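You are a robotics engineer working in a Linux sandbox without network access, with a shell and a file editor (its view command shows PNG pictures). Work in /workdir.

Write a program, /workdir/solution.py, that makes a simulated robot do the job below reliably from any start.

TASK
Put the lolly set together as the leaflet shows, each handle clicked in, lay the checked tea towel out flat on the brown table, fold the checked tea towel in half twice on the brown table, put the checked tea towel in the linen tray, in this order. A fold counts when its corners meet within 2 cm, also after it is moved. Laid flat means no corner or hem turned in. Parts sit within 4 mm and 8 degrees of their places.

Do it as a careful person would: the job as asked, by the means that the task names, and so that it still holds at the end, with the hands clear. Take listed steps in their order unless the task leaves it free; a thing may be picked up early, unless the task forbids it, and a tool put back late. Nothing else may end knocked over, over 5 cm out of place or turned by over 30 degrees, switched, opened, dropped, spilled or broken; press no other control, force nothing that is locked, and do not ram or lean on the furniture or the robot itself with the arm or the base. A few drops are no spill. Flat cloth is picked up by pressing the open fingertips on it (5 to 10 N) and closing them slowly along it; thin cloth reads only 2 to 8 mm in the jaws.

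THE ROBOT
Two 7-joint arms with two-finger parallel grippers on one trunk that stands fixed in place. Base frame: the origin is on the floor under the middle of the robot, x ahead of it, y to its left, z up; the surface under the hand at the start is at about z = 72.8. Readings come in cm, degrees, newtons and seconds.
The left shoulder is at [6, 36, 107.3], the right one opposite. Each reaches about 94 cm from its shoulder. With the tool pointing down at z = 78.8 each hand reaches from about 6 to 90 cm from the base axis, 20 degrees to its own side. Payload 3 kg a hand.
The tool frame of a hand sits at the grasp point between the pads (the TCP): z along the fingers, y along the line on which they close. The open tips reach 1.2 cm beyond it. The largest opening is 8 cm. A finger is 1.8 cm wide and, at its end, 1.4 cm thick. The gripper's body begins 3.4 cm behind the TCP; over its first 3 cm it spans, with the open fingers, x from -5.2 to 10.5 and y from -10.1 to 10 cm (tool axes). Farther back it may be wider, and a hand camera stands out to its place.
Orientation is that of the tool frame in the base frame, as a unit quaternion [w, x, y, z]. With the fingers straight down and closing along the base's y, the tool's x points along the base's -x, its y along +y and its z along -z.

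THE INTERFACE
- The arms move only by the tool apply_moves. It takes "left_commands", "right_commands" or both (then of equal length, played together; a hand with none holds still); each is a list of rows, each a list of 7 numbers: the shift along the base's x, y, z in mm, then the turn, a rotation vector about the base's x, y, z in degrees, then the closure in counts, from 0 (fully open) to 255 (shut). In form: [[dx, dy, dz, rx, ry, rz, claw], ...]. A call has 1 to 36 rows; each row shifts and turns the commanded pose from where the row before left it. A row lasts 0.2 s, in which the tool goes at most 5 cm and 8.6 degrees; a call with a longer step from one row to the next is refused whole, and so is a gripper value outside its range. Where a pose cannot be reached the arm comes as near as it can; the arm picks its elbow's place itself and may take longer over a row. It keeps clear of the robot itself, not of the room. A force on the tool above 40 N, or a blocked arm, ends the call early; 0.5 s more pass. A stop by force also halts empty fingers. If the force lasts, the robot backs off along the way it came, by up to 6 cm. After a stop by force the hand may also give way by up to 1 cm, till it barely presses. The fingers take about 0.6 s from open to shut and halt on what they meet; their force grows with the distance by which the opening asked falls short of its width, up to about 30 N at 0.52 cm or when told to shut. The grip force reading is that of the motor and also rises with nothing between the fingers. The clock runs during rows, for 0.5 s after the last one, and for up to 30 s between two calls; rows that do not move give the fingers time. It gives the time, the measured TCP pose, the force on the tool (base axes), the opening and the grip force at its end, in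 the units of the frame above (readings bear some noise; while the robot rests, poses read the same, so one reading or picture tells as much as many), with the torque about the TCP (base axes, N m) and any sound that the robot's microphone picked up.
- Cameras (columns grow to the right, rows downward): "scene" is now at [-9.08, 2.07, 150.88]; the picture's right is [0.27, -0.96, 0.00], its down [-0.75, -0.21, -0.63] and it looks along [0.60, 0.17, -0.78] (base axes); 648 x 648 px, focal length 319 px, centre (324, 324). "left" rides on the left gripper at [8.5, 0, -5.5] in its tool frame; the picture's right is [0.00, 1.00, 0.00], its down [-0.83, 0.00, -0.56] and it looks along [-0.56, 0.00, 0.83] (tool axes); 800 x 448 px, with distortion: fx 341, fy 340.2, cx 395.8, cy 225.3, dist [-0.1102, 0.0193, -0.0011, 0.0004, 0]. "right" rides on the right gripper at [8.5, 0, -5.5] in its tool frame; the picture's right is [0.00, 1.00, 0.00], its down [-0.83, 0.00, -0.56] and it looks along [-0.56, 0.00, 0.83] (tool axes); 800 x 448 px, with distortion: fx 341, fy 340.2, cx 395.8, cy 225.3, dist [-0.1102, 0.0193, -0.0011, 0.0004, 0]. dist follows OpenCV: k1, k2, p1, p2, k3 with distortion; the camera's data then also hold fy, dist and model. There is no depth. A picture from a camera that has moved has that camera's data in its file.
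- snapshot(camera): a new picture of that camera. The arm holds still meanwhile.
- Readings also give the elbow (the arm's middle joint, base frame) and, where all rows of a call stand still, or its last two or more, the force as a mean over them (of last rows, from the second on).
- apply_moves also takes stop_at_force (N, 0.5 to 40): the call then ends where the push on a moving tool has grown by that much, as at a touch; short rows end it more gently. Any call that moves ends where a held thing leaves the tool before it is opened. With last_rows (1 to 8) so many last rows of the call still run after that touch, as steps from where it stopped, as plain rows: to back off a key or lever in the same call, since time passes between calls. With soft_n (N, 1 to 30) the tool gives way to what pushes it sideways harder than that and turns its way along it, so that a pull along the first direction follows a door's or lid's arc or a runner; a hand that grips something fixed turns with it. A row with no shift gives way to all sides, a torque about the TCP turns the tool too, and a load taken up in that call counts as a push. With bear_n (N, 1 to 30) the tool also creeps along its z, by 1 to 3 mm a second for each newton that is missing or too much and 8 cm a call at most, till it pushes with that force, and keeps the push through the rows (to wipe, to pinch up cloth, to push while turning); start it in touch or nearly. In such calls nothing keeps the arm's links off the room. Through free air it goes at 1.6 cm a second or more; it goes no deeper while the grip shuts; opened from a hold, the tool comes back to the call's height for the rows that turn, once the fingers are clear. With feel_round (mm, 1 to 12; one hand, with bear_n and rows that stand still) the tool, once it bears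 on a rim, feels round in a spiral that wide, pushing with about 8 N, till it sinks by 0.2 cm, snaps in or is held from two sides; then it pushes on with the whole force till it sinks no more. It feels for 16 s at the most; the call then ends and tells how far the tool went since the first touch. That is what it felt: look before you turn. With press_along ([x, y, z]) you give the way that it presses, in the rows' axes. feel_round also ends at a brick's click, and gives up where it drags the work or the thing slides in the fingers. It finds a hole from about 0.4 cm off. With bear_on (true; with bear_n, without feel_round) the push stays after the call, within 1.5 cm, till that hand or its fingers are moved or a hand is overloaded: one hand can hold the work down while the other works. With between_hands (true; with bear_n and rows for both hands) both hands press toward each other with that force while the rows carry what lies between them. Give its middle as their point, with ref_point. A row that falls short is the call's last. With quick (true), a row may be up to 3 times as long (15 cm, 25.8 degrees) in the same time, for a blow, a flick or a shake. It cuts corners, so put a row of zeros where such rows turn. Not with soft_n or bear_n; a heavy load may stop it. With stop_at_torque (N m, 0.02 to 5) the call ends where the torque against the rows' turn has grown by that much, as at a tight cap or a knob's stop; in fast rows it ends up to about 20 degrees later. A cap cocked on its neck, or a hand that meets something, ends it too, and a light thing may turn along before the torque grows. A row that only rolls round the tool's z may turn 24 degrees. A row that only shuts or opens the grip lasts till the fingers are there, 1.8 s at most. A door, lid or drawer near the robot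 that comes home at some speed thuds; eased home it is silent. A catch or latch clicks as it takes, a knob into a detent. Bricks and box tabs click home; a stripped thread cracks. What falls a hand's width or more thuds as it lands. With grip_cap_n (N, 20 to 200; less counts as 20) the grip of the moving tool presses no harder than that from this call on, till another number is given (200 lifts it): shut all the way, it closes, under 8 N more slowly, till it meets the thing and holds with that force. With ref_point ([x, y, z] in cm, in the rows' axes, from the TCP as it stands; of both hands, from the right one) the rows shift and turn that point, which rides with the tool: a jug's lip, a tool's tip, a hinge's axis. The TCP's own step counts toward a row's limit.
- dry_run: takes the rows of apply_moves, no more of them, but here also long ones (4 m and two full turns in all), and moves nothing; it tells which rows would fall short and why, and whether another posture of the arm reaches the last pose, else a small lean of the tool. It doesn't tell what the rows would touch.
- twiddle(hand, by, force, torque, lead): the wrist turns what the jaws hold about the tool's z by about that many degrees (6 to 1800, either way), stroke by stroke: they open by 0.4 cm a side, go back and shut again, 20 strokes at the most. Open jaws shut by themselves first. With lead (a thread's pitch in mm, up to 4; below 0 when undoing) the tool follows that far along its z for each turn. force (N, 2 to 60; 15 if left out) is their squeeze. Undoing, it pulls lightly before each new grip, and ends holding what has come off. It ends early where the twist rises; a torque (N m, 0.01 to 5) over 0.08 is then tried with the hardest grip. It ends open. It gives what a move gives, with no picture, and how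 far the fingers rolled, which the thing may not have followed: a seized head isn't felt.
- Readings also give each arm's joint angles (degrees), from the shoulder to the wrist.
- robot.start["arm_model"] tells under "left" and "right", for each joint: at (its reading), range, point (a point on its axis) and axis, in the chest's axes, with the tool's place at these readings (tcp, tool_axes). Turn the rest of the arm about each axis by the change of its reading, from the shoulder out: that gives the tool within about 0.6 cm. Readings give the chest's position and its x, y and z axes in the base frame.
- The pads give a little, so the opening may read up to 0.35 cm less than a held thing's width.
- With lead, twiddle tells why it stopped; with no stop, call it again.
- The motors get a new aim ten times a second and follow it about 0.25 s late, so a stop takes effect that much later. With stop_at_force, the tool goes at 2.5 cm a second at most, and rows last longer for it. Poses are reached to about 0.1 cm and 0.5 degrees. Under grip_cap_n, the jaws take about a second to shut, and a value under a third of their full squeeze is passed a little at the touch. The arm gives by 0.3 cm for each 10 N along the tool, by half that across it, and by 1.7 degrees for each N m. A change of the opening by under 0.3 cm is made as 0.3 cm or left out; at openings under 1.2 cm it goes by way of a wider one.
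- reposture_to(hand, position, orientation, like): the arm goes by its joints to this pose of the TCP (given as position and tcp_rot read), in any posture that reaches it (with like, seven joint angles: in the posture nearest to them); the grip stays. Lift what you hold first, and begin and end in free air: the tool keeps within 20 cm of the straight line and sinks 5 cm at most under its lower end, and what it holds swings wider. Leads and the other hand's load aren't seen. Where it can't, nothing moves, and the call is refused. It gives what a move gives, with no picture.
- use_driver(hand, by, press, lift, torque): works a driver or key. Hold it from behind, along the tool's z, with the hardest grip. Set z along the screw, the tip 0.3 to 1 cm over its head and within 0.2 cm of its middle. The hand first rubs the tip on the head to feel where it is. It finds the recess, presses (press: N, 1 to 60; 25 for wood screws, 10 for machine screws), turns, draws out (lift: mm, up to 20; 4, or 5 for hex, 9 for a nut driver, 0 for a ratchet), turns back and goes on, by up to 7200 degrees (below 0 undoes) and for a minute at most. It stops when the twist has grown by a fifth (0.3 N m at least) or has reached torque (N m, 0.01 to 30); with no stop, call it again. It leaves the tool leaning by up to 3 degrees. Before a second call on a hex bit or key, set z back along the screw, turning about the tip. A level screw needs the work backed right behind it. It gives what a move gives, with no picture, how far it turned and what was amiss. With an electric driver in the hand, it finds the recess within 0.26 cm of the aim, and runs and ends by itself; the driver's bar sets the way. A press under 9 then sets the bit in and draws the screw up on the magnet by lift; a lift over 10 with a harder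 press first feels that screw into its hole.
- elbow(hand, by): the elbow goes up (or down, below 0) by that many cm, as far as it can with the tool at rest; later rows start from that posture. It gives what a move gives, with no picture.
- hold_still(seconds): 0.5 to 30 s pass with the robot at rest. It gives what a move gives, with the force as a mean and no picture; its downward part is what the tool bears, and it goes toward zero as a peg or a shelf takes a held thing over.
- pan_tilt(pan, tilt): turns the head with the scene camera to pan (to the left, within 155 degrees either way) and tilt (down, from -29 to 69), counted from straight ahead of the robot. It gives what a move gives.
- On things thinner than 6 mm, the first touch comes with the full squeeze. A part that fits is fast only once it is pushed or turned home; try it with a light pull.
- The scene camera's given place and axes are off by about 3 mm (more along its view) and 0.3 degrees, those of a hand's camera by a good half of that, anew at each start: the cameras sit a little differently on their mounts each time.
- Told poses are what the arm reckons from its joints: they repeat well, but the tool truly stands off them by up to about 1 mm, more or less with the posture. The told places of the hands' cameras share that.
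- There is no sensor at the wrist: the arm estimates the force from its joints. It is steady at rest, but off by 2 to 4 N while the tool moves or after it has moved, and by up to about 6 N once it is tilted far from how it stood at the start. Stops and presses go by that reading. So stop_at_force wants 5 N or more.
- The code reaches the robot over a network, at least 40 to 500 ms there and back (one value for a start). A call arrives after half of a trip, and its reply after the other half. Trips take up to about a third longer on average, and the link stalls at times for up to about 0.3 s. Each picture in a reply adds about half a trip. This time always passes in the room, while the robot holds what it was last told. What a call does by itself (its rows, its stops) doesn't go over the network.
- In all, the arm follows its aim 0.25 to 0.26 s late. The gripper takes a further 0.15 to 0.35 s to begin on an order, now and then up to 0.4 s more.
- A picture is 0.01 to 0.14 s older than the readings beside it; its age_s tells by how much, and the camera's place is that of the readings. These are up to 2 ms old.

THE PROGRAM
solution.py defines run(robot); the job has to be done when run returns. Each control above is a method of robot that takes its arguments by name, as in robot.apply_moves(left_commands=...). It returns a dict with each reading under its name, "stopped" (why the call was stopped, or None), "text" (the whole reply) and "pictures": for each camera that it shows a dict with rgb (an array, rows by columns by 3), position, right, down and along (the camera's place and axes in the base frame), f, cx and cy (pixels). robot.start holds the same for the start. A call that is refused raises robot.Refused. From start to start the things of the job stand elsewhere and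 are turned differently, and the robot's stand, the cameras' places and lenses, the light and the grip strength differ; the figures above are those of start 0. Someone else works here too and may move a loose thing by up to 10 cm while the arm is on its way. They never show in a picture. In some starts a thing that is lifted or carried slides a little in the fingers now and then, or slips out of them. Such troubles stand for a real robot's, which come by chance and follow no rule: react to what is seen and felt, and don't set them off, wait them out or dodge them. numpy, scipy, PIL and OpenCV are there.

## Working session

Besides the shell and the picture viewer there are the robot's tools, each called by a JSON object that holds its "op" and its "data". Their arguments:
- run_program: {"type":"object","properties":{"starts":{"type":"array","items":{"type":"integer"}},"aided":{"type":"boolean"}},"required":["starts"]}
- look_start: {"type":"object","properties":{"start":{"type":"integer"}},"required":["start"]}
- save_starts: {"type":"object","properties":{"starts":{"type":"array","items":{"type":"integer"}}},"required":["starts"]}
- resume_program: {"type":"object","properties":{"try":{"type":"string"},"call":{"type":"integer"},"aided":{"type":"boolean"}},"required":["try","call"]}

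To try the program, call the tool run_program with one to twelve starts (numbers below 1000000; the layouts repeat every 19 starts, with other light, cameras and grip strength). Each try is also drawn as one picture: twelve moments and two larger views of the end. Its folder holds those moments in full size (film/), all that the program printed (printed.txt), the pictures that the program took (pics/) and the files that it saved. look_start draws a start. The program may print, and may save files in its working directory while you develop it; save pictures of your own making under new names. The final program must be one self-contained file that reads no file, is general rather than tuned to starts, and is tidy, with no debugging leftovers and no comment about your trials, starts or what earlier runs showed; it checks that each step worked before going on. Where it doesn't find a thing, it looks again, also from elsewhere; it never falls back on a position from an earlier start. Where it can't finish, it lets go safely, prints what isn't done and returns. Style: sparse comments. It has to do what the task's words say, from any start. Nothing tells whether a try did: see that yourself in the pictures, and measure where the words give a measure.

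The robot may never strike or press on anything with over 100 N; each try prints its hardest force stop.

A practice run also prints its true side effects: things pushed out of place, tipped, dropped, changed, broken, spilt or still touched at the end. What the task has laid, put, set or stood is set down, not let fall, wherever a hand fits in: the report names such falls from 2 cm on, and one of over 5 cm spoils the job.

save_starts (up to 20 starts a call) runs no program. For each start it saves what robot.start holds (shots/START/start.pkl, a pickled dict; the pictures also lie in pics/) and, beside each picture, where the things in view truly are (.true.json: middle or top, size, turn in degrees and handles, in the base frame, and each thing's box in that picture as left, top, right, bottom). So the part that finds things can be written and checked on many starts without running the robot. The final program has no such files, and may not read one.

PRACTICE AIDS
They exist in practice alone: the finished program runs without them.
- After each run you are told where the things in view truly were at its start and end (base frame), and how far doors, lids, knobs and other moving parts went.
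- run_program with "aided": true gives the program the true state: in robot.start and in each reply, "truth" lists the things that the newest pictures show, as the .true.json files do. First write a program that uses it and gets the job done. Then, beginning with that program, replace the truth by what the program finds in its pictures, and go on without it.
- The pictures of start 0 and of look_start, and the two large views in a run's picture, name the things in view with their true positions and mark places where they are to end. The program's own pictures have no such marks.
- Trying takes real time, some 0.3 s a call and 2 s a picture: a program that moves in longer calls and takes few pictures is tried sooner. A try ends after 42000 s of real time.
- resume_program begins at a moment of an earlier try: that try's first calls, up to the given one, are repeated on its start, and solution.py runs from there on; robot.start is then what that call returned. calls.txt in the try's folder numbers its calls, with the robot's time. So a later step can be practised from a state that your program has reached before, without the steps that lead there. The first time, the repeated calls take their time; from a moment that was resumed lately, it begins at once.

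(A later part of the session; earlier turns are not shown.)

```bash
cd /workdir; cat src/33_flat.py src/34_fold.py
```

```text
class Flattening(Towel):
    """Draws the towel over the table's rim, which opens what is tucked under its near side."""

    def flatten(self):
        corners, _, _ = self.inspect()
        for _ in range(2):
            self.iron(corners)
            corners, sharp, straight = self.inspect()
            if sharp.all() and straight.all():
                return corners
            if not (sharp[:2].all() and straight[0] and straight[1::2].any()):
                break
        raise Failure("the towel does not come to lie flat")

    def inspect(self):
        """The corners, the far ones first; which of them lie open, and which sides have their full length and no dent."""
        outline = self.overview()
        pose, length, width = outline.sheet()
        inwards, share = inwards_of(apply(pose, CORNERS)), outline.area / (LONG * SHORT)
        tips = np.argmin(outline.points @ inwards.T, axis=0)
        ends = np.where(outline.sure[tips, None], outline.points[tips], apply(pose, np.sign(CORNERS) * [width, length, 0] / 2))
        corners = np.array([outline.square(*corner) for corner in zip(ends, inwards)])
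        true(self, f"SHEET {share:.2f} {length:.1f} {width:.1f} sides {sides_of(corners)} at {apply(inverse(self.site), pose[:3, 3])[:2]} {gap(pose, self.site)[1]:.0f} |", None)  #D
        if share < 0.55 or gap(pose, self.site)[1] > 30:
            raise Failure("the towel has not opened out")
        hems = np.linspace(ends, np.roll(ends, -1, 0), 20)[2:-2]
        dents, nearest = cKDTree(outline.points).query(hems)
        dents = np.max(dents * (~outline.covers(hems) & outline.sure[nearest]), axis=0)
        outlines, corners = self.close_ups(corners)
        sharp = [o.bluntness(*corner) < 0.85 and o.reach(*corner) > -1.15 for o, *corner in zip(outlines, corners, inwards)]
        log("FLAWS", *("%.1f" % max(o.bluntness(*c), -o.reach(*c) - 0.3) for o, *c in zip(outlines, corners, inwards)), "/", *("%.1f" % s for s in np.maximum(np.abs(sides_of(corners) - [LONG, SHORT] * 2), dents - 0.7)))  #D
        return corners, np.array(sharp), (np.abs(sides_of(corners) - [LONG, SHORT] * 2) < 1.15) & (dents < 1.85)

    def hem(self, half, *stops, left=0.0):
        return {h: [(self.at(ahead, left + SIDE[h] * half, height), self.way(-1, 0)) for ahead, height in stops] for h in HANDS}

    def landing(self, half):
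        """How far ahead and to the left the held hem is best set down, and the stances there."""
        options = []
        for shift, left in itertools.product((0, -1.5, 1.5), (0, 1.5, 3)):
            end = self.near + SHORT - NIP + shift
            choices = {h: self.stances(h, self.at(end, left + SIDE[h] * half), self.way(-1, 0), 0.0, frame(3.5 * self.way(0, SIDE[h])))
                       for h in HANDS}
            cost, plan = self.together({h: [s for s in choices[h] if s.turn == self.held[h]] for h in HANDS})
            options.append((cost + (abs(shift) + left) / 2, end, left, plan))
        return min(options, key=lambda option: option[0])[1:]

    def iron(self, corners):
        """Hangs the towel from two ridges in its far hem, draws it onto the site and spreads the ridges out again."""
        rig, across = self.rig, self.way(0, -1)
        insets = min(itertools.product((0, 1.9), (0, 1.9, 3.8)), key=lambda more: self.pinch_plan(self.hem_grips(corners, more))[0] + sum(more))
        grips = self.hem_grips(corners, insets)
        log("IRON", 1, insets)  #D
        if not self.pinch_sides(grips, unit(grips["right"][0] - grips["left"][0])):
            return
        self.carry(self.hem(self.apart / 2 - 0.2, (-2, 16), (self.edge + 6, 33), (self.edge - 3, 36)), speed=2.5, smooth=4, settle=5)
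        half = self.tauten(LONG - 2 * RIDGE + 1.4 - sum(insets))
        true(self, f"HUNG")  #D
        end, left, plan = self.landing(half)
        self.carry(self.hem(half, (self.edge - 3, 22), (self.edge + 14, 10), (end - 0.8, 5), left=left), speed=2.2, smooth=3)
        if not plan:
            log("NO TOUCHDOWN")  #D
            self.carry(self.hem(half - 1, (end - 0.8, 1), left=left), smooth=1)
            return self.release(HANDS)
        # Coming down inward makes the corners that dangle beside the hands lie outward.
        swoop = (0, 3.2 + max(insets) / 2), (1.8, 0.7), (0, 0.7)
        rig.move_both({h: [shifted(heeled(s.tool, SIDE[h] * across), inward * SIDE[h] * across + up * Z) for inward, up in swoop]
                       for h, s in plan.items()}, speed=0.8, turn=5.0)
        for hand in HANDS:
            rig.probe(hand, shifted(rig.pose(hand), -1.5 * Z), 0.16, 6)
        true(self, f"DOWN {np.array([rig.place(h)[2] - s.tool[2, 3] for h, s in plan.items()])} {[round(angle_between(s.tool[:3, 2], -Z)) for s in plan.values()]}")  #D
        self.held.clear()
        self.work_on_cloth(HANDS, RIDGE + 1, across)
        self.lift_off()


class Folding(Towel):
    """Folds by lifting the towel at both ends of its middle line and laying it down to one side."""

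    def crease(self, place, half, *stops):
        """Ways for hands that hold a crease along the y of a place."""
        return {h: [(apply(place, [ahead, SIDE[h] * half, height]), -SIDE[h] * place[:3, 1]) for ahead, height in stops] for h in HANDS}

    def awkward(self, place, half, *aheads):
        """A rough cost of holding a crease ahead of a place: arms stretched, cramped or passing over the other hand."""
        tips, lacks = {h: apply(place, [(ahead, SIDE[h] * half, 0) for ahead in aheads]) for h in HANDS}, []
        for hand, arm in self.rig.arms.items():
            out, across = (tips[hand] - arm.shoulder) * [1, 1, 0], tips[OTHER[hand]] - tips[hand]
            aside = -SIDE[hand] * np.cross(unit(out), across)[:, 2]
            lacks += [(norm(out) - 76) / 8, (38 - norm(out)) / 10, ((out * across).sum(1) < 0) * (19 - aside) / 5]
        return (np.maximum(lacks, 0) ** 2).sum(0).max()

    def strain(self, ways, plan):
        """How awkward it is for the arms to follow their ways from given stances."""
        try:
            return np.mean([cost for cost, _ in self.track(ways, plan)])
        except Failure:
            return np.inf

    def stroke_off(self, way, stroke, width):
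        """Opens the jaws on the move, so that the rear fingers lay the pinched ridges flat."""
        rows = {hand: [] for hand in HANDS}
        for share, hand in itertools.product((0.25, 0.5, 0.75, 1, 1, 1), HANDS):
            self.rig.asked[hand] = share * width
            rows[hand].append(self.rig.row(hand, stroke / 12 * way))
        self.rig.send(rows)
        left, right = map(self.tips, HANDS)
        with contextlib.suppress(Failure):
            self.carry(self.crease(midway(left, right), norm(left - right) / 2, (stroke / 2, 1)), speed=1.0, smooth=1, settle=0)
        self.held.clear()
        self.rig.move_both({hand: shifted(backed(self.rig.pose(hand), 3), 3 * Z) for hand in HANDS}, speed=1.0)

    def half_places(self):
        """Places for the first crease, best first: the towel has to slide from there to the rim."""
        room, options = self.room, []
        things, lane = cKDTree(room.obstacles()[:, :2]), LANE.skin[LANE.skin[:, 2] < 0.1]
        for ahead, left, turn in itertools.product((3, 7), range(-4, 36, 2), range(-90, 91, 15)):
            place = room.rim @ frame(left * Y, rot(Z, turn)) @ frame(-HALF.mean(0))
            place = shifted(place, (ahead - room.rim_distance(apply(place, HALF)).min()) * room.rim[:3, 0])
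            side = self.near_end(apply(place, HALF))[0]
            free = [things.query(apply(blend(side, room.rim, share), lane)[:, :2])[0].min() for share in (0, 0.25, 0.5, 0.75)]
            cost = self.awkward(place, 16.5, -24, 0) + self.awkward(side, 10.5, 4) + norm(np.divide(gap(side, room.rim), (60, 60))) ** 2
            options.append((cost + tightness(free[0] - 2, 5.0) + tightness(min(free) - 0.5, 2.0), place))
        return [option for option in sorted(options, key=lambda option: option[0])[:12] if option[0] < np.inf]

    def near_end(self, corners):
        """The end of the folded towel that faces the rim, and the hand on the side of its hems."""
        ends = (midway(*corners[[2, 1]]), "left"), (midway(*corners[[0, 3]]), "right")
        return min(ends, key=lambda end: gap(end[0], self.room.rim)[1])

    def lifting(self, start, top, half, height):
        shares = (0, 0.25), (0, 0.65), (0.12, 0.95), (0.6, 1), (1, 1)
        return joined(*(self.crease(blend(start, top, across), half, (0, up * height)) for across, up in shares))

    def fold_once(self, corners):
        """Returns the corners of the folded towel, those of the crease first."""
        places, options = self.half_places(), []
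        for grips in self.middle_grips(corners, RIDGE, NIP):
            cost, plan = self.pinch_plan(grips)
            start, half = midway(grips["left"][0], grips["right"][0]), norm(grips["left"][0] - grips["right"][0]) / 2
            for rank, place in places if plan else ():
                lift = self.lifting(start, place @ frame(-32.5 * X), half, HALF_DROP + 4)
                lay = self.crease(place, half, (-30.5, HALF_DROP + 0.3), (-19.3, HALF_DROP - 2), (-9, 12), (-2, 3), (0.5, 1))
                options.append((cost + rank + self.strain(joined(lift, lay, self.crease(place, half, (6.5, 2))), plan), grips, lift, lay, place))
        log("fold options", np.array([o[0] for o in options]), np.array([p[0] for p in places])[[0, -1]])  #D
        cost, *choice = min(options, key=lambda option: option[0], default=[np.inf])
        if cost == np.inf:
            raise Failure("the arms cannot fold the towel where it lies")
        grips, lift, lay, place = choice
        log("place", apply(inverse(self.site), place[:3, 3])[:2], round(bearing(place[:3, 0]) - bearing(self.site[:3, 0])))  #D
        if not self.pinch_sides(grips):
            raise Failure("the hands got no good hold of the towel's middle")
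        self.carry(lift, speed=2.0, smooth=3)
        self.rig.rest(2.0)
        errs(self, "up 1")  #D
        self.carry(lay, speed=2.0, smooth=3)
        self.stroke_off(place[:3, 0], 6.0, 6.0)
        return apply(place, HALF)

    def check_half(self, corners):
        """Where the corners do not meet, the folded towel is longer or wider than a half."""
        outlines, corners = self.close_ups(corners, 0.4)
        ways = unit(np.roll(corners, -1, 0) - corners)
        bounds = np.array([o.bound(corners[k], ways[k], -ways[k - 1]) for k, o in enumerate(outlines)])
        lacks = [-outlines[k].reach(bounds[k], unit(ways[k] - ways[k - 1])) for k in (2, 3)]
        excess = (sides_of(bounds) - [SHORT, LONG / 2] * 2)[1:]
        errs(self, f"FOLD1 {excess} {np.array(lacks)} |", None)  #D
        if (excess > [1.75, 1.35, 1.75]).any() or excess.min() < -1.5 or max(lacks) > 1.3:
            raise Failure("the first fold is askew")
        return corners


def midway(left, right):
    """The level frame in the middle between two points, with its y toward the first."""
    return frame((left + right) / 2, rot(Z, bearing(left - right) - 90))


def joined(*ways):
    return {hand: [stop for way in ways for stop in way[hand]] for hand in HANDS}
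```

```bash
cd /workdir; cat src/35_rim.py src/36_stow.py src/90_run.py src/01_dev.py src/95_dev.py
```

```text
class Rim(Towel):
    """Takes all layers of the folded towel by their faces where one side of it sticks out over the table's rim.

    A side is a frame in the middle of that side, with its x into the cloth. A stop tells how far ahead of a side
    and how high the near fingertips are, how far the tools lean and, optionally, how wide the jaws are.
    """

    OVERHANG, SPAN, BITE = 2.5, 10.5, 3.6
    IN_TRAY = frame(-8.0 * X)
    hems = "left"
    TRAY_STOPS = (12, 22, 35), (14.5, 16.3, 35), (12, 12.3, 35), (5.5, 4.2, 22), (BITE, 1.9, 22)

    @property
    def rim(self):
        return self.room.rim

    def abreast(self, side, ahead, height, lean=0.0, width=0.0, span=SPAN):
        return {h: backed(side @ frame((ahead, SIDE[h] * span, height), rot(Y, -lean)) @ down(width / 2 * X, -90 * SIDE[h]), TIP)
                for h in HANDS}

    def follow(self, side, *stops, **options):
        tools = [self.abreast(side, *stop) for stop in stops]
        stopped = self.rig.move_both({h: [t[h] for t in tools] for h in HANDS}, **options)
        self.check_holds()
        self.room.check(stopped, {})
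        self.room.go({hand: tool for hand, tool in tools[-1].items() if not self.rig.is_at(hand, tool)})

    def work_jaws(self, side, first, last, rows):
        """Goes evenly from one stop to the next, opening included; the jaws are told a row ahead, as they begin late."""
        stops = np.linspace(first, last, rows + 1)
        tools = [self.abreast(side, *stop) for stop in [*stops, last]]
        self.room.check(self.rig.play({h: [t[h] for t in tools] for h in HANDS}, [*stops[1:, 3], last[3], last[3]]), {})

    def feel(self):
        room, rig, site = self.room, self.rig, self.room.rim_site()
        seen = max((site @ frame(left * Y) for left in range(-12, 7)), key=room.elbow_room)
        rig.asked.update(left=0.0, right=0.0)
        room.travel(self.abreast(seen, 0, 10))
        for hand in HANDS:
            for ahead in (-3.5, -6, -8.5):
                room.go({hand: self.abreast(seen, ahead, 2)[hand]}, speed=1.5)
                if not rig.probe(hand, self.abreast(seen, ahead, -1.2)[hand], 0.4, 7):
                    break
                room.go({hand: shifted(rig.pose(hand), 2 * Z)})
            if self.tips(hand)[2] > room.z - 0.6 or not rig.probe(hand, self.abreast(seen, 4, -1.2)[hand], 0.3, 6):
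                raise Failure("the table's rim is not where it was seen")
        log("felt", *(apply(inverse(seen), self.tips(h))[0] + 1.42 for h in HANDS), site[:3, 3])  #D
        felt = midway(*(at_height(self.tips(h), room.z) for h in HANDS)) @ frame(1.42 * X)
        room.rim = felt @ frame((inverse(felt) @ site)[1, 3] * Y)
        room.table.pose = felt @ frame((0.7, (inverse(felt) @ room.table.pose)[1, 3], 0))
        self.follow(felt, (-2.2, -1), (-2.2, 2), (0, 10), speed=1.5)

    def draw_out(self, side):
        """Slides the towel under the fingertips until that side of it overhangs."""
        rig, depth = self.rig, self.OVERHANG + 2.1
        rig.asked.update(left=0.0, right=0.0)
        self.room.travel(self.abreast(side, depth, 10))
        side = self.side_below(side)
        self.follow(side, (depth, 2), speed=0.8)
        for hand, tool in self.abreast(side, depth, -0.6).items():
            rig.probe(hand, tool, 0.16, 6)
        way = [blend(side, self.rim @ frame(-self.OVERHANG * X), share) @ inverse(side) for share in np.linspace(0, 1, 7)[1:]]
        stopped = rig.move_both({h: [motion @ rig.pose(h) for motion in way] for h in HANDS},
                                speed=0.8, turn=3.0, settle=2, bear_n=4, press_along=[0, 0, -1])
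        self.room.check(stopped, {})
        self.follow(self.rim, (2.1, 6), speed=1.5)
        errs(self, "at rim", "left")  #D

    def clears_plate(self, *stop):
        bodies = [Thing(GRIPPER, tool) for tool in self.abreast(self.rim, *stop).values()]
        return Thing(PLATE, np.eye(4)).distance(skin_of(bodies)).min() > 0.45

    def scoop(self):
        """Slips the near fingers under the overhang from the sides, lifts it with the backs of their pads and shuts the jaws on it."""
        room, rig = self.room, self.rig
        lean, dip = next((s for s in SCOOPS if self.clears_plate(-0.45, -s[1], s[0], OPEN, 15.5)), SCOOPS[-1])
        last = next((angle for angle in (lean, lean - 6) if self.clears_plate(-0.3, 0.4, angle)), 15)
        rig.asked.update(left=OPEN, right=OPEN)
        room.travel(self.abreast(self.rim, 12, 25, 10))
        # With the elbows kept high, leaning takes the wrists round their straight posture.
        for stop in ((10, 24, lean, OPEN), (7, 15, lean, OPEN), (4, 8, lean, OPEN), (-0.45, 3, lean, OPEN, 15.5)):
            rig.unwind(HANDS)
            self.follow(self.rim, stop, speed=1.5, turn=4.0)
        log("  round", *(rig.joints(h)[[2, 4, 5]].round() for h in HANDS))  #D
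        self.follow(self.rim, (-0.45, -dip, lean, OPEN, 15.5), speed=0.6, settle=2)
        self.follow(self.rim, (-0.45, -dip, lean, OPEN), speed=0.6, settle=2)
        errs(self, f"under {lean} {last}", "left"); rig.look("right")  #D
        self.follow(self.rim, (-0.3, 0.4, lean, OPEN), speed=0.3)
        self.held.update(left=0, right=0)
        self.work_jaws(self.rim, (-0.3, 0.4, lean, OPEN), (-0.3, 0.4, last, 0), 12)
        errs(self, "shut", "left"); rig.look("right")  #D
        self.follow(self.rim, (5, 6, max(lean, 25)), (14, 21, max(lean, 25)), speed=1.5, smooth=3)

    def let_go(self, side, height, lean):
        """Lays the held side down and draws the near fingers out from under it."""
        self.follow(side, (self.BITE, height, lean), speed=0.8, smooth=2)
        errs(self, "down", "left")  #D
        self.held.clear()
        self.work_jaws(side, (self.BITE, height, lean, 0), (self.BITE - 0.5, height, lean, 4), 6)
        self.follow(side, (0, height, lean, 4), (-0.6, height + 2, lean, 4), (1, height + 10, 10, 4), speed=0.7)
        errs(self, "let go", None)  #D

    def check_packet(self, side, floor=0.0):
        """A layer that sticks out makes the folded towel longer or wider than a quarter."""
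        hems = [apply(inverse(side), Outline(self.room, self.rig.look(hand), floor + 0.5).hems) for hand in HANDS]
        hems = [np.vstack([points[SIDE[hand] * points[:, 1] > 7], 5 * X]) for hand, points in zip(HANDS, hems)]
        lengths = np.array([np.ptp(points[:, 0]) for points in hems])
        width = hems[0][:, 1].max() - hems[1][:, 1].min()
        errs(self, f"PACKET {lengths} {width:.1f} |", None)  #D
        if lengths.max() > SHORT / 2 + 2 or lengths.min() < SHORT / 2 - 2.7 or abs(width - LONG / 2) > 2:
            raise Failure("the second fold is askew")

    def side_below(self, guess):
        """The side whose corners the hands' cameras see under them, measured from the towel's own corners."""
        corners = {}
        for hand in HANDS:
            outline, ahead, across = Outline(self.room, self.rig.look(hand)), guess[:3, 0], -SIDE[hand] * guess[:3, 1]
            tip = outline.corner_like(guess[:3, 3] - LONG / 4 * across, unit(ahead + across), 5.0).tip
            corners[hand] = outline.bound(tip, ahead, across)
        errs(self, f"below {np.ravel(apply(inverse(self.site), [*corners.values()])[:, :2])} |", None)  #D
        if abs(norm(corners["left"] - corners["right"]) - LONG / 2) > 2.5:
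            raise Failure("a side of the folded towel does not lie straight")
        return frame(corners[self.hems], midway(*corners.values())[:3, :3]) @ frame(-LONG / 4 * SIDE[self.hems] * Y)

    def fold_again(self, side, hems):
        """Hangs the towel from one end, draws its lower half onto the table and lays the upper half back over it."""
        self.hems = hems
        self.draw_out(side)
        self.scoop()
        self.follow(self.rim, (10, SHORT), (-4, SHORT), speed=2.0, turn=4.0, smooth=3)
        self.rig.rest(2.0)
        self.follow(self.rim, (-4, SHORT - 7), speed=1.5, smooth=2)
        self.follow(self.rim, (27.5, 15.3, 20), speed=2.0, smooth=4)
        self.follow(self.rim, (20.5, 15, 25), (14.5, 10.5, 25), speed=1.4, smooth=4)
        side = self.side_below(self.rim @ frame(3.5 * X))
        self.follow(side, (6.8, 7.6, 25), (4.6, 4.5, 25), speed=0.8, smooth=2)
        side, slide = self.side_below(side), 0.0
        for _ in range(3):
            # The upper half may drag the lower one along.
            aim, before = side @ frame((0.4 * slide - 0.45) * X), side
            self.follow(aim, (self.BITE + 0.5, 3.0, 25), (self.BITE, 1.6, 25), speed=0.8, smooth=2)
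            side = self.side_below(side)
            slide = (inverse(before) @ side)[0, 3]
            if (inverse(aim) @ side)[0, 3] > 0.05:
                break
        self.let_go(aim, 1.6, 25)
        self.check_packet(side)
        return side

    def berth(self):
        """The nearest place for the tray at which both hands reach into it; its x runs across the tray."""
        room, now, options = self.room, self.room.tray.pose, []
        things = room.obstacles(room.tray)
        taken = np.vstack([things[things[:, 2] < room.z + 1], apply(self.rim, PACKET.skin - self.OVERHANG * X)])
        kept = np.vstack([taken, apply(self.rim, PACKET.skin * [0.6, 1.25, 1] - 3 * X)])
        for ahead, left, turn in itertools.product(range(12, 40, 2), range(-4, 44, 2), range(-30, 41, 10)):
            place = self.rim @ frame((ahead, left, 0), rot(Z, turn))
            pose = min((place @ frame(R=rot(Z, quarter)) for quarter in (90, -90)), key=lambda p: gap(p, now)[1])
            overhang = max(-room.rim_distance(apply(pose, TRAY.corners)).min(), 0)
            if overhang < 3 and clearance([Thing(TRAY, pose)], kept) > 2.5 \
                    and clearance([Thing(TRAY, blend(now, pose, share)) for share in (0.25, 0.5, 0.75)], taken) > 1.5:
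                options.append(((sum(gap(pose, now)) + abs(turn)) / 100 + (overhang / 3) ** 2, place))
        tools = [[self.abreast(place @ self.IN_TRAY, *stop) for stop in self.TRAY_STOPS] for _, place in options]
        costs, joints = np.array([cost for cost, _ in options]), {}
        for hand, arm in self.rig.arms.items() if options else ():
            angles, slack = arm.solve([[stop[hand] for stop in stops] for stops in tools])
            joints[hand], slack = angles.reshape(len(tools), -1, 7), slack.reshape(len(tools), -1).min(1)
            costs += np.where(slack < 4, np.inf, np.maximum(20 - slack, 0) / 15)
        for k in np.argsort(costs)[:np.isfinite(costs).sum()]:
            if all(clearance(hand_parts(stop["left"], 1.6) + hand_parts(stop["right"], 1.6), things) > 2
                   and room.room_between({h: joints[h][k, n] for h in HANDS}) > 2 for n, stop in enumerate(tools[k])):
                log("berth", costs[k], apply(inverse(self.rim), options[k][1][:3, 3])[:2], round(gap(options[k][1], self.rim)[1]))  #D
                return options[k][1]
        raise Failure("there is no place for the tray within both arms' reach")

    def lay_in(self, berth):
        tray = min((self.room.tray.pose @ frame(R=rot(Z, quarter)) for quarter in (90, -90)), key=lambda place: gap(place, berth)[1])
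        side, (over, inside, *along, last) = tray @ self.IN_TRAY, self.TRAY_STOPS
        self.scoop()
        self.follow(blend(self.rim, side, 0.5), over, speed=2.0, turn=4.0, smooth=2)
        self.follow(side, over, speed=2.0, turn=4.0, smooth=3)
        self.rig.rest(2.0)
        self.follow(side, inside, speed=0.8, smooth=2, settle=4)
        errs(self, "inside", "left")  #D
        self.follow(side, *along, speed=1.5, smooth=3)
        self.let_go(side, *last[1:])
        self.check_packet(side, TRAY_FLOOR)


SCOOPS = (40, 3.0), (35, 2.7), (30, 2.4), (26, 2.1), (22, 2.0)


# ---------------------------------------------------------------- the tray

def locate_tray(room):
    room.park()
    for turn in (0, -15, 15):
        room.rig.turn_head(turn + (40 if room.tray is None else bearing(room.tray.pose[:3, 3])), 50)
        tray = find_tray(room.rig.look("scene"), room.table, room.tray)
        if tray:
            room.tray = Thing(TRAY_WALLS, tray.pose)
            log("tray", tray.pose[:3, 3], bearing(tray.pose[:3, 0]), [(t.get("centre"), t.get("yaw")) for t in room.rig.robot.truth if "tray" in t["name"]])  #D
            return tray.pose
    raise Failure("the tray is not to be seen")


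def slide_tray(room, goal):
    """Takes a wall of the tray with the left hand and slides the tray to the goal."""
    rig, arm = room.rig, room.rig.arms["left"]
    for _ in range(4):
        now = room.tray.pose
        goal = min((goal @ frame(R=rot(Z, half)) for half in (0, 180)), key=lambda p: gap(p, now)[1])
        if gap(now, goal)[0] < 1.5 and gap(now, goal)[1] < 5:
            return
        way, options = [blend(now, goal, share) for share in np.linspace(0, 1, 9)], []
        walls = (0, 15.2), (90, 11.2), (180, 15.2), (270, 11.2)
        for (turn, reach), along, flip, lean in itertools.product(walls, (0, 5, -5), (90, -90), (0, 15, -15)):
            hold = down(rot(Z, turn) @ [reach, along, 3.2], turn + flip, lean)
            joints, slack = arm.solve([pose @ hold for pose in way])
            if slack.min() > 4 and np.abs(np.diff(joints, axis=0)).max() < 45:
                options.append((reach / 4 + abs(along) / 5 + abs(lean) / 15 + max(25 - slack.min(), 0) / 5, hold, joints[0]))
        if not options:
            raise Failure("the tray is out of reach")
        _, hold, joints = min(options, key=lambda option: option[0])
        rig.asked["left"] = 3.2
        room.travel({"left": shifted(now @ hold, 5 * Z)}, {"left": joints})
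        if not rig.probe("left", now @ hold, 0.5, 8) and rig.grip("left", 0.0, wait=2, grip_cap_n=200) > 0.15:
            log("wall", hold[:3, 3], rig.opening("left"), rig.state["left_finger_force"])  #D
            rig.move("left", [pose @ hold for pose in way[1:]], speed=1.2, turn=3.5, smooth=3)
            log("slid", rig.force("left"), rig.opening("left"), rig.state["stopped"])  #D
            room.tray.pose = rig.pose("left") @ inverse(hold)
        rig.grip("left", 3.2, wait=2)
        room.go({"left": room.raised(rig.pose("left"), 8)}, speed=2.0)
        locate_tray(room)
    raise Failure("the tray does not go where it should")


# ---------------------------------------------------------------- the job

def fold_and_stow(room):
    rim, folding = Rim(room), Folding(room)
    if room.rim is None:
        rim.feel()
    corners = folding.check_half(folding.fold_once(Spreading(room).spread()))
    rim.draw_out(rim.fold_again(*folding.near_end(corners)))
    locate_tray(room)
    berth = rim.berth()
    errs(rim, "FOLD2")  #D
    slide_tray(room, berth @ frame(R=rot(Z, 90)))
    rim.lay_in(berth)


def put_towel_away(room):
    home, stowed = locate_tray(room), False
    room.rig.grip(HANDS, 0.0, grip_cap_n=200)
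    for _ in range(24):
        try:
            Towel(room).put_down()
            room.park()
            slide_tray(room, home)
            stowed and errs(Towel(room), "SUCCESS"); stowed &= not PAR["again"]  #D
            if stowed:
                return
            fold_and_stow(room)
            stowed = True
        except (Failure, room.rig.robot.Refused) as trouble:
            reason = trouble
            true(Towel(room), f"TROUBLE {trouble}")  #D
    raise Failure(reason)


def do_job(room):
    room.go({h: shifted(room.rig.pose(h), [-4, 0, 10]) for h in HANDS})
    room.park()
    room.calibrate_cameras()
    room.find_furniture()
    Assembly(room).run()
    room.park()
    dump(room, f'room{CALLS[0]}.pkl'); log("ASSEMBLED")  #D
    put_towel_away(room)


def run(robot):
    robot = Spy(robot)  #D
    room = Room(Rig(robot))
    try:
        do_job(room)
    except (Failure, robot.Refused) as trouble:
        print(f"Not done: {'' if len(room.seated) == len(SEATS) else 'the lolly set and '}the towel, as {trouble}.")
        with contextlib.suppress(Failure):
            if room.carried:
                Assembly(room).recover()
            elif room.pinched:
                Towel(room).put_down()
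    with contextlib.suppress(Failure):
        room.park()
import time, pickle  #D
np.set_printoptions(precision=2, suppress=True, linewidth=220)  #D
T0, CALLS, LOGFILE = time.time(), [0, 0.0], [None]  #D
def log(*a):  #D
    print(f"[{CALLS[0]} {CALLS[1]:.1f}s {time.time() - T0:.0f}r]", *(np.round(x, 2) if isinstance(x, float) or isinstance(x, tuple) and all(isinstance(y, float) for y in x) else x for x in a), file=LOGFILE[0], flush=True)  #D
PICS, LIMIT, PAR = [0], [5000], dict(again=True)  #D
def note(kind, **k):  #D
    pickle.dump(dict(k, kind=kind, pic=PICS[0], call=CALLS[0]), open("notes.pkl", "ab"))  #D
def extra(rig):  #D
    return " | ".join(l for l in rig.state["text"].split("\n") if not l.startswith(("left_", "right_", "chest", "head", "clock")) and "joints allow" not in l)  #D
class Spy:  #D
    def __init__(self, robot):  #D
        self.robot, self.start, self.Refused, self.truth = robot, robot.start, robot.Refused, []  #D
        LOGFILE[0] = open("log.txt", "w")  #D
    def __getattr__(self, name):  #D
        def call(**k):  #D
            CALLS[0] += 1  #D
            if time.time() - T0 > LIMIT[0]: raise TimeoutError  #D
            try: r = getattr(self.robot, name)(**k)  #D
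            except self.Refused as e: CALLS[0] -= 1; log("REFUSED", name, str(e)[:160]); raise  #D
            CALLS[1] = r.get("clock", CALLS[1]) or CALLS[1]  #D
            if name == "snapshot":  #D
                PICS[0] += 1  #D
                self.truth = r.get("truth") or []  #D
            return r  #D
        return call  #D
def dump(room, name, **more):  #D
    t = lambda x: None if x is None else (x.shape.name, x.pose)  #D
    pickle.dump(dict({k: t(getattr(room, k)) for k in ("table", "tray", "leaflet", "stand", "block")}, loose=[t(x) for x in room.loose], seated={k: t(x) for k, x in room.seated.items()}, heap=room.heap, errors=room.rig.mount_errors, mounts=room.rig.mounts, start={k: v for k, v in room.rig.robot.start.items() if k not in ('pictures', 'text', 'truth')}, **more), open(name, "wb"))  #D
def tell(rig, text, camera=None):  #D
    camera and rig.look(camera)  #D
    t = [t for t in rig.robot.truth if t["name"] == "checked tea towel"]  #D
    log(text, *(("| true", " ".join("%.1f,%.1f,%.1f" % tuple(c) for c in t[0]["own_corners"]), t[0]["lies_open"]) if t else ()))  #D
    return np.array(t[0]["own_corners"]) if t else None  #D
def true(S, tag, cam="scene"):  #D
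    cam and S.rig.look(cam); t = [t for t in S.rig.robot.truth if t["name"] == "checked tea towel"]  #D
    c = np.array(t[0]["own_corners"]) if t else np.zeros((0, 3))  #D
    log(tag, " ".join("%.1f,%.1f,%.1f" % tuple(p) for p in apply(inverse(S.site), c)), t and t[0]["lies_open"], "tcp", *(np.round(apply(inverse(S.site), backed(S.rig.pose(h), -TIP)[:3, 3]), 1) for h in HANDS if h in S.held))  #D
    return np.array([at_height(p, S.room.z) for p in c])  #D
def errs(S, tag, cam="scene"):  #D
    cam and S.rig.look(cam); t = [t for t in S.rig.robot.truth if t["name"] == "checked tea towel"]  #D
    if not t: return log(tag, "unseen", [S.rig.opening(h) for h in HANDS])  #D
    c = apply(inverse(S.site), np.array(t[0]["own_corners"]))  #D
    near = ["%d%d:%.1f(%.1f,%.1f,%.1f)" % (i, j, norm(c[i] - c[j]), *(c[j] - c[i])) for i, j in itertools.combinations(range(4), 2) if norm(c[i] - c[j]) < 9]  #D
    log(tag, " ".join("%.1f,%.1f,%.1f" % tuple(p) for p in c), *(near if len(near) < 3 else ["max %.1f" % norm(c[:, None] - c).max()]), [S.rig.opening(h) for h in HANDS])  #D


_run = run  #D
def run(robot):  #D
    import traceback  #D
    try: _run(robot)  #D
    except Exception as e: log(traceback.format_exc()); print("EXC", repr(e)[:80])  #D
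```

```bash
cd /workdir; cat src/18_room.py src/30_cloth.py
```

```text
class Room:
    """What stands where, and moves of the arms that keep clear of it."""

    def __init__(self, rig):
        self.rig = rig
        self.table = self.rim = self.tray = self.leaflet = self.stand = self.block = None
        self.loose, self.seated, self.carried, self.pinched = [], {}, {}, {}
        self.heap, self.felt = np.zeros((0, 3)), False

    @property
    def z(self):
        return TABLE_HEIGHT if self.table is None else self.table.pose[2, 3]

    def things(self, but=None):
        fixed = [self.tray, self.leaflet, self.stand, self.block]
        return [t for t in fixed + self.loose + list(self.seated.values()) if t is not None and t is not but]

    def obstacles(self, but=None):
        return np.vstack([np.zeros((1, 3))] + [t.skin for t in self.things(but)])

    def hand_room(self, parts, points):
        return min(clearance(parts, points), *(p.lowest - self.z for p in parts))

    def arm_room(self, hand, joints, points):
        balls = self.rig.arms[hand].balls(joints)[0]
        high = points[points[:, 2] > balls[:, 2].min() - ARM_RADIUS - 4]
        return norm(balls[:, None] - high).min(initial=balls[:, 2].min() - self.z) - ARM_RADIUS

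    def room_between(self, joints):
        """Distance from each arm to the other arm and hand."""
        balls = {h: self.rig.arms[h].balls(joints[h])[0] for h in HANDS}
        room = norm(balls["left"][:, None] - balls["right"]).min() - 2 * ARM_RADIUS
        for hand in HANDS:
            body = Thing(GRIPPER, self.rig.arms[hand].tool_at(joints[hand]))
            room = min(room, body.distance(balls[OTHER[hand]]).min() - ARM_RADIUS)
        return room

    def solids(self, hand, tool):
        parts = hand_parts(tool, self.rig.asked[hand])
        if hand in self.carried:
            shape, hold = self.carried[hand]
            parts.append(Thing(shape, tool @ inverse(hold)))
        return parts

    def raised(self, pose, level):
        return shifted(pose, max(0.0, self.z + level - pose[2, 3]) * Z)

    def ways(self, hand, start, goal):
        """Ways from one pose with its joints to another, which rise over what stands between.

        The tool turns as evenly turning joints would turn it. With a part in the hand, the ways that
        keep it low and far from the table's rim come first.
        """
        arm, relief, shares = self.rig.arms[hand], self.relief(), np.linspace(0, 1, 41)
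        poses = np.array(arm.path(start[1], goal[1], start[0], goal[0], shares))
        solids = self.solids(hand, np.eye(4))
        cloud = np.unique(skin_of(solids).round(), axis=0) @ poses[:, :3, :3].transpose(0, 2, 1)
        tracks, (a, b), found = [poses[:, :3, 3]], poses[[0, -1], :3, 3], []
        if hand in self.carried:
            for bulge, (early, late) in itertools.product((0, 7, -7, 14, -14, 21, -21), ((0, 1), (0, 0.5), (0.5, 1))):
                s = ramp(shares, early, late)[:, None]
                tracks.append(a + s * (b - a) + bulge * np.sin(np.pi * s) * unit(np.cross(b - a, Z)))
        for track, spare in itertools.product(tracks, (0, 8, 18)):
            points = track[:, None] + cloud
            lift = (self.z + relief(points) - points[..., 2]).max(1) + spare + 1.5 * (hand not in self.carried) * np.sin(np.pi * shares)
            lift = ndimage.maximum_filter1d(np.maximum(lift, 0), 3)
            track = track + (lift - 50 * np.abs(shares[:, None] - shares)).max(1, keepdims=True) * Z
            load = track + poses[:, :3, :3] @ solids[-1].middle
            risk = load[:, 2] + (0.7 * np.maximum(18 - self.run_off(load), 0) if hand in self.carried else 0)
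            found.append((risk.max() + risk.mean() + 0.04 * norm(np.diff(load, axis=0)).sum() + 0.1 * spare, track))
        steps = np.clip(np.arange(-4, len(shares) + 4), 0, len(shares) - 1)
        for _, track in sorted(found, key=lambda way: way[0]):
            way = poses[steps]
            way[:, :3, 3] = np.vstack([np.linspace(a, track[0], 5)[:-1], track, np.linspace(track[-1], b, 5)[1:]])
            joints, slack = arm.solve(way, start[1] + shares[steps, None] * (goal[1] - start[1]), 12)
            if slack.min() >= 0:
                yield way, joints

    def mutual_room(self, now, ways):
        room = 3.0
        for k in range(1, len(next(iter(ways.values()))[0]), 2):
            tools, joints = ({h: ways[h][part][k] if h in ways else now[h][part] for h in HANDS} for part in (0, 1))
            room = min(room, self.room_between(joints))
            if gap(*tools.values())[0] < 40:
                room = clearance(self.solids("left", tools["left"]), skin_of(self.solids("right", tools["right"])), room)
        return room

    def route(self, now, goals):
        """The first ways to the goals on which the arms have room, and that room."""
        points, chosen, least = self.obstacles(), {}, np.inf
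        for hand in sorted(goals, key=lambda h: h not in self.carried):
            best = -np.inf, None
            for way in itertools.islice(self.ways(hand, now[hand], goals[hand]), 30):
                rooms = np.array([self.arm_room(hand, joints, points) for joints in way[1]])
                room = min(rooms[:7].min() + max(1.0, 1.5 - rooms[0]), rooms[7:-6].min(), rooms[-6:].min() + 1.0)
                if room > best[0] and len(chosen) + 1 == len(goals):
                    room = min(room, self.mutual_room(now, {**chosen, hand: way}))
                if room > best[0] + 0.2:
                    best = room, way
                if room > 1.2:
                    break
            if best[1] is None:
                return best
            least, chosen[hand] = min(least, best[0]), best[1]
        return least, chosen

    def travel(self, goals, seeds=None):
        """Takes the hands to their goals, one after the other if need be."""
        rig, best, stops = self.rig, (-np.inf, []), {}
        for hand, goal in goals.items():
            (joints,), (slack,) = rig.arms[hand].solve(goal, (seeds or {}).get(hand))
            if slack < 0:
                raise Failure(f"a goal is out of the {hand} arm's reach")
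            if not rig.is_at(hand, goal, 0.2):
                stops[hand] = goal, joints
        homes = {h: (self.home(h), rig.arms[h].solve(self.home(h))[0][0]) for h in stops if h not in self.carried}
        orders = [[stops] if stops else []]
        if len(stops) == 2:
            orders += [[{a: stops[a]}, {b: stops[b]}] for a, b in OTHER.items()]
            orders += [[{b: homes[b]}, {a: stops[a]}, {b: stops[b]}] for a, b in OTHER.items() if b in homes]
        elif homes:
            orders.append([homes, stops])
        for posture, order in itertools.product((rig.joints, lambda h: rig.arms[h].solve(rig.pose(h))[0][0]), orders):
            now, legs, room = {h: (rig.pose(h), posture(h)) for h in HANDS}, [], np.inf
            for leg in order:
                free, ways = self.route(now, leg)
                now, legs, room = {**now, **leg}, legs + [ways], min(room, free)
            if room > best[0] + 0.3:
                best = room, legs
            if room > 1.0:
                break
        log("travel", list(goals), round(best[0], 1), [list(w) for w in best[1]]) if best[0] < 1.2 or len(best[1]) > 1 else 0  #D
        if best[0] < 0.3:
            raise Failure("there is no clear way for the arms")
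        for ways in best[1]:
            [log("    high", h, *(round(f([self.solids(h, t)[-1].middle[2] - self.z for t in ways[h][0]]), 1) for f in (np.mean, np.max))) for h in ways if h in self.carried]  #D
            self.check(rig.swing(ways, 2.5 if set(ways) & set(self.carried) else 4.6), {h: way[0][-1] for h, way in ways.items()})

    def go(self, goals, **options):
        if not all(self.rig.is_at(h, goal, 0.05) for h, goal in goals.items()):
            stopped = self.rig.move_both(goals, **options)
            if not stopped and not all(self.rig.is_at(h, goal, 0.3) for h, goal in goals.items()):
                stopped = self.rig.move_both(goals)
            for hand, goal in goals.items():
                if not stopped and not self.rig.is_at(hand, goal):
                    self.rig.break_out(hand, goal, 22.0)
            self.check(stopped, goals)

    def check(self, stopped, goals):
        if stopped:
            raise Failure(f"a move was stopped: {stopped}")
        if not all(self.rig.is_at(h, goal, 0.6) for h, goal in goals.items()):
            log(self.rig.state["text"])  #D
            raise Failure("a hand did not get to its goal")

    def home(self, hand):
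        return down([42, 50 * SIDE[hand], self.z + 48], 0, 20)

    def park(self, hands=HANDS):
        rig = self.rig
        for _ in range(4):
            with contextlib.suppress(Failure):
                return self.travel({h: self.home(h) for h in hands})
            log("PARK escape")  #D
            for hand in hands:
                way = [shifted(rig.pose(hand), 4 * Z + out * unit(self.home(hand)[:3, 3] - rig.place(hand))) for out in (0, 7)]
                if not rig.move(hand, way, speed=1.5) and not rig.is_at(hand, way[-1], 3.0):
                    with contextlib.suppress(Failure):
                        rig.break_out(hand, self.raised(way[-1], 35), 3.0)
        raise Failure("the arms do not get clear")

    def vantage(self, hand, target, distance, yaw, lean=-12):
        """The reachable pose nearest to the wished one from which a hand's camera looks at the target."""
        poses, costs = [], []
        for turn, tilt, scale in itertools.product((0, 20, -20, 45, -45), (0, 12, -12, 24, -24, 40), (1, 0.8, 1.2)):
            tool = down((0, 0, 0), yaw + turn, lean + tilt)
            camera = tool @ self.rig.mounts[hand]
            poses.append(shifted(tool, target - scale * distance * camera[:3, 2] - camera[:3, 3]))
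            costs.append(abs(turn) + abs(tilt) + 60 * abs(scale - 1))
        joints, slack = self.rig.arms[hand].solve(poses)
        points = self.obstacles()
        for k in np.argsort(costs + 2 * np.maximum(22 - slack, 0)):
            if slack[k] > 3 and min(self.hand_room(hand_parts(poses[k], OPEN), points),
                                    self.arm_room(hand, joints[k], points),
                                    self.room_between({hand: joints[k], OTHER[hand]: self.rig.joints(OTHER[hand])})) > 2.5:
                return poses[k]
        return None

    def look_at(self, hand, target, distance, yaws, lean=-12):
        pictures = []
        for yaw in yaws:
            pose = self.vantage(hand, target, distance, yaw, lean)
            if pose is not None:
                self.travel({hand: pose})
                pictures.append(self.rig.look(hand))
        return pictures

    def hidden(self, picture):
        """Pixels in which the robot hides the table."""
        rig, things = self.rig, hiders(picture)
        arms = np.zeros((picture.height, picture.width), np.uint8)
        for hand in set(HANDS) - {picture.camera}:
            things += hand_parts(rig.pose(hand), rig.opening(hand))
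            for ball in [*rig.arms[hand].balls(rig.joints(hand))[0], *rig.arms[hand].housings(rig.joints(hand))]:
                Thing(BALL, frame(ball)).draw(picture, arms)
        return shadow(picture, things, 3) | (arms > 0)

    def towel_site(self, but=()):
        """The best place for the open towel, its long side across."""
        sites = np.array([frame((x, y, 0), rot(Z, turn)) for turn, x, y in
                          itertools.product(range(-9, 10, 3), np.arange(19, 27, 0.5), range(-8, 22))])
        corners = np.array([apply(site, CORNERS) for site in sites])
        points = apply(inverse(self.table.pose), np.vstack([t.skin for t in self.things() if t not in but]))
        points = points[points[:, 2] < 2]
        free = np.array([(np.abs(apply(inverse(site), points)) - CORNERS[0])[:, :2].max(1).min() for site in sites])
        reach = np.max([self.rig.arms[h].span(apply(self.table.pose, corners[:, k])) for k, h in enumerate(HANDS)], 0)
        lacks = np.maximum([5 - free, 4.5 - corners[..., 0].min(1), (reach - 82) / 2], 0)
        k = np.argmin((lacks ** 2).sum(0) + 0.1 * reach)
        return self.table.pose @ sites[k]

    def rim_site(self, but=()):
        """The place on the table's rim, in front of the robot, behind which there is room for the towel folded once."""
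        front = apply(inverse(self.table.pose), 15 * X)[1]
        sites = [self.table.pose @ frame((-1.2, front + left, 0)) for left in range(16)]
        points = skin_of(t for t in self.things() if t not in but)
        lacks = [max(4.5 - Thing(LANE, site).distance(points).min(), 0) for site in sites]
        cramps = [max(29 - self.elbow_room(site), 0) for site in sites]
        return sites[np.argmin(np.square(lacks) + np.square(cramps) + np.arange(16))]

    def elbow_room(self, site):
        return min(self.rig.arms[h].span(apply(site, [-3, 10.5 * SIDE[h], 0])) for h in HANDS)

    def calibrate_cameras(self):
        pictures = {h: [] for h in HANDS}
        for width in (5.0, 1.5):
            self.rig.grip(HANDS, width)
            for hand in HANDS:
                pictures[hand].append(self.rig.look(hand))
        for hand in HANDS:
            error, share = calibrate_mount(pictures[hand])
            log("mount", error[:3, 3], share)  #D
            if share > 0.4:
                self.rig.mount_errors[hand] = error

    def find_furniture(self):
        for pan, tilt in ((0, 45), (15, 40), (-15, 50)):
            self.rig.turn_head(pan, tilt)
            picture = self.rig.look("scene")
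            self.table = self.rig.table = self.table or find_table(picture, self.z)
            if self.table:
                self.tray = self.tray or find_tray(picture, self.table)
                self.leaflet = self.leaflet or find_leaflet(picture, self.table)
                self.heap = find_heap(picture, self.table)
            if self.tray and self.leaflet:
                return
        if self.table is None:
            raise Failure("the table was not found")

    def feel_table(self, pictures):
        """Finds the table's height by a touch where the pictures show it bare."""
        plan, rig = Plan(self.table.pose, (0, 48), (-63, 10), 0.5), self.rig
        bare = np.max([plan.lay(p, colour_map(p, "brown")) for p in pictures], 0) > 0.5
        bare &= np.max([plan.lay(p, colour_map(p, c)) for p in pictures for c in ("orange", "green", "blue")], 0) < 0.5
        taken = plan.points[morph(~bare, cv2.MORPH_OPEN, 1)]
        spots, rim, free = self.free_spots((40, 68), (-60, 10))
        free = np.min([free, cKDTree(taken).query(spots)[0], 2 * rim], 0)
        tools = [down(spots[k] + TIP * Z, yaw) for k in np.argsort(-free)[:12] for yaw in (0, 30, -30, 60, -60, 90)]
        points, rig.asked["right"] = np.vstack([self.obstacles(), taken + 6 * Z]), 1.5
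        touch = max((tool for tool, slack in zip(tools, rig.arms["right"].solve([shifted(t, 16 * Z) for t in tools])[1])
                     if slack > 8), key=lambda tool: clearance(hand_parts(tool, 1.5), points), default=tools[0])
        self.travel({"right": shifted(touch, 16 * Z)})
        rig.move("right", shifted(touch, 2.5 * Z), speed=0.5, stop_at_force=8)
        if not rig.probe("right", shifted(touch, -2.5 * Z), 0.2, 6) or not rig.is_at("right", touch, 2.4):
            raise Failure("the table is not where it was seen")
        rise, self.felt = (rig.place("right")[2] - touch[2, 3]) * Z, True
        for thing in [self.table] + self.things():
            thing.pose = shifted(thing.pose, rise)
        self.go({"right": shifted(touch, 16 * Z)})

    def rim_distance(self, points):
        local = apply(inverse(self.table.pose), points)
        return np.min([local[:, 0], 70 - local[:, 0], 64 - np.abs(local[:, 1])], 0)

    def run_off(self, points):
        """How far a part that falls there may skid and still lie on the table within reach."""
        return np.minimum(self.rim_distance(points), 92 - np.min([arm.span(points) for arm in self.rig.arms.values()], 0))

    def free_spots(self, xs, ys):
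        """Places on the table and the distance of each from its rim and from the nearest thing."""
        spots = Plan(frame(self.z * Z), xs, ys, 2.0).points.reshape(-1, 3)
        taken = cKDTree(np.vstack([self.obstacles(), self.heap])[:, :2])
        return spots, self.rim_distance(spots), taken.query(spots[:, :2])[0]

    def relief(self):
        """A function that tells how high over the table a hand has to keep at given points."""
        plan = Plan(frame(), (0, 140), (-130, 130), 1.0)
        heights = np.full(plan.points.shape[:2], 2.0, np.float32)
        points = np.vstack([self.obstacles() + 2 * Z, self.heap + 1.5 * Z])
        columns, rows = np.clip(plan.cells(points).round().astype(int), 0, (139, 259)).T
        np.maximum.at(heights, (rows, columns), points[:, 2] - self.z)
        heights = cv2.dilate(heights, disc(2))
        return lambda places: sample(heights, plan.cells(places), cv2.INTER_NEAREST)


# ---------------------------------------------------------------- seeing the towel

def sides_of(corners):
    return norm(np.roll(corners, -1, 0) - corners)


def inwards_of(corners):
    return unit(unit(np.roll(corners, 1, 0) - corners) + unit(np.roll(corners, -1, 0) - corners))


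class Corner:
    def __init__(self, tip, inward, angle):
        self.tip, self.inward, self.angle = tip, inward, angle


class Outline:
    """The towel's rim as a picture shows it on the table, anticlockwise in even steps."""

    STEP = 0.25

    def __init__(self, room, picture, height=0.2):
        self.plan = plan = Plan(room.table.pose, (-3, 66), (-62, 62), 0.2)
        points = plan.points + height * Z
        pixels = picture.project(points)
        seen = picture.inside(pixels, 2) & (picture.depth(points) > 0)
        seen &= sample(room.hidden(picture).astype(np.uint8), pixels, cv2.INTER_NEAREST) == 0
        stripes, grey, redness = (sample(colour_map(picture, colour), pixels) for colour in ("check", "cloth", "redness"))
        cloth = seen & (np.maximum(grey, stripes) > 0.5)
        cloth &= sample(shadow(picture, room.things(room.tray), 3).astype(np.uint8), pixels, cv2.INTER_NEAREST) == 0
        checked = morph(morph(cloth & (stripes > 0.5), cv2.MORPH_CLOSE, 9), cv2.MORPH_OPEN, 12)
        if picture.camera in HANDS and checked.any():
            # The table's sheen is grey too, but redder than the white squares.
            redder = redness - np.percentile(redness[checked], 88)
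            cloth &= (redder < 0.12) & ~morph(cloth & (redder > 0.035) & ~checked, cv2.MORPH_OPEN, 3)
        cloth = morph(cloth, cv2.MORPH_OPEN, 1)
        self.mask = ndimage.binary_fill_holes(largest(cloth, stripes + 0.01))
        self.area = float(self.mask.sum() * plan.cell ** 2)
        if self.area < 2 or self.area > 60 and stripes[self.mask].mean() < 0.02:
            raise Failure("the towel is not to be seen")
        self.shade = np.log(sample(picture.rgb[..., 0], pixels) + 8.0, dtype=np.float32)
        self.hems = plan.points[self.mask & morph(morph(seen & ~cloth, cv2.MORPH_OPEN, 5), cv2.MORPH_DILATE, 1)]
        rim = cv2.findContours(self.mask.astype(np.uint8), cv2.RETR_EXTERNAL, cv2.CHAIN_APPROX_NONE)[0][0][::-1, 0]
        rim = ndimage.gaussian_filter1d(rim.astype(float), 1.0, axis=0, mode="wrap")
        way = np.concatenate([[0], np.cumsum(norm(np.diff(rim, axis=0)))]) * plan.cell
        rim = np.column_stack([np.interp(np.arange(0, way[-1], self.STEP), way, c) for c in rim.T])
        self.points = plan.place(rim)
        self.sure = sample(ndimage.binary_erosion(seen, iterations=3).astype(np.uint8), rim, cv2.INTER_NEAREST) > 0

    def covers(self, points):
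        return sample(self.mask.astype(np.uint8), self.plan.cells(points), cv2.INTER_NEAREST) > 0

    def corners(self, blunt=130):
        """The tips of the rim, with the way into the cloth and the angle between the edges."""
        reach = int(5 / self.STEP)
        ahead, behind = (unit(sum(np.roll(self.points, -side * k, 0) - self.points for k in range(2, reach, 2)))
                         for side in (1, -1))
        angles = np.degrees(np.arctan2(np.cross(ahead, behind)[:, 2], (ahead * behind).sum(1))) % 360
        tips = (angles == ndimage.minimum_filter1d(angles, reach, mode="wrap")) & (angles < blunt)
        tips &= ndimage.minimum_filter1d(self.sure, reach + 1, mode="wrap")
        return [Corner(self.points[k], rot(Z, angles[k] / 2) @ ahead[k], angles[k]) for k in np.flatnonzero(tips)]

    def weave(self, spot, radius):
        """The direction of the stripes round a spot, as a bearing between -45 and 45."""
        near = (norm(self.plan.points - spot) < radius) & morph(self.mask, cv2.MORPH_ERODE, 3)
        offsets, turns = self.plan.points[near] - spot, np.arange(0, 180, 3)
        if len(offsets) < 100:
            raise Failure("the towel does not lie where it was drawn")
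        shades = (self.shade[near] - self.shade[near].mean()) * np.cos(norm(offsets) / radius * np.pi / 2)
        phases = 2j * np.pi * offsets @ np.array([heading(turn) for turn in turns]).T
        strength = np.max([np.abs(shades @ np.exp(phases / period)) for period in (3.2, 3.6, 4.0, 4.4)], axis=0)
        return np.degrees(np.angle(strength ** 4 @ np.exp(4j * np.radians(turns)))) / 4

    def sheet(self):
        """Frame and size of the least rectangle round the towel."""
        middle, turn, length, width = rectangle(self.points)
        return frame(middle, rot(Z, wrap(turn - 90, 180))), length, width

    def corner_like(self, tip, inward, within):
        """The corner that best matches the expected one."""
        near = [c for c in self.corners(150) if norm(c.tip - tip) < within and angle_between(c.inward, inward) < 75]
        if not near:
            raise Failure("a corner of the towel is not where it should be")
        return min(near, key=lambda c: (c.tip - tip) @ inward + 0.5 * norm(c.tip - tip) + max(c.angle - 95, 0) / 15)

    def square(self, tip, inward):
        """Where the hems of a corner meet when they are drawn straight on, whatever becomes of the tip itself."""
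        local = (self.hems - tip) @ np.column_stack([inward, np.cross(Z, inward), Z])
        local = local[(np.abs(norm(local) - 8.5) < 4) & (local[:, 0] > 0)]
        sides, fits = [local[side * local[:, 1] > 1] for side in (1, -1)], []
        if min(map(len, sides)) < 8:
            return tip
        for turn in range(-24, 25, 2):
            normals = np.array([heading(turn - 45), heading(turn + 45)])
            offsets = [np.median(side @ normal) for side, normal in zip(sides, normals)]
            misfit = sum(np.minimum(np.abs(s @ n - o), 0.5).mean() for s, n, o in zip(sides, normals, offsets))
            fits.append((misfit, (np.array(offsets) - 0.1) @ normals))
        misfit, meeting = min(fits, key=lambda f: f[0])
        return tip + rot(Z, bearing(inward)) @ meeting * (norm(meeting) < 3.5)

    def reach(self, tip, inward):
        """How far the cloth sticks out beyond a point near one of its corners."""
        return float(np.max((tip - self.hems[norm(self.hems - tip) < 4]) @ inward, initial=-4))

    def bluntness(self, tip, inward):
        """How much is cut off the right angle that the cloth makes near a tip."""
        local = (self.points[norm(self.points - tip) < 6] - tip) @ np.column_stack([inward, np.cross(Z, inward)])
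        if len(local) == 0:
            return np.inf
        return max(np.ptp(local[local[:, 0] < local[:, 0].min() + depth, 1]) / 2 - depth for depth in (0.5, 1.0, 1.5))

    def bound(self, tip, *ways):
        """The corner of the right angle, its sides running the given ways, that just takes in the cloth near a tip."""
        return tip - sum(self.reach(tip, way) * way for way in ways)

    def span(self, corner, depth):
        """Middle and width of the cloth across a corner, as far in as fingers at that depth reach."""
        across, steps = np.cross(Z, corner.inward), np.arange(-4, 4.01, 0.2)
        lines = corner.tip + np.linspace(0, depth + 0.9, 8)[:, None, None] * corner.inward + steps[:, None] * across
        covered = np.append(steps[self.covers(lines).any(0)], 0.0)
        return corner.tip + depth * corner.inward + across * (covered.min() + covered.max()) / 2, np.ptp(covered)
```

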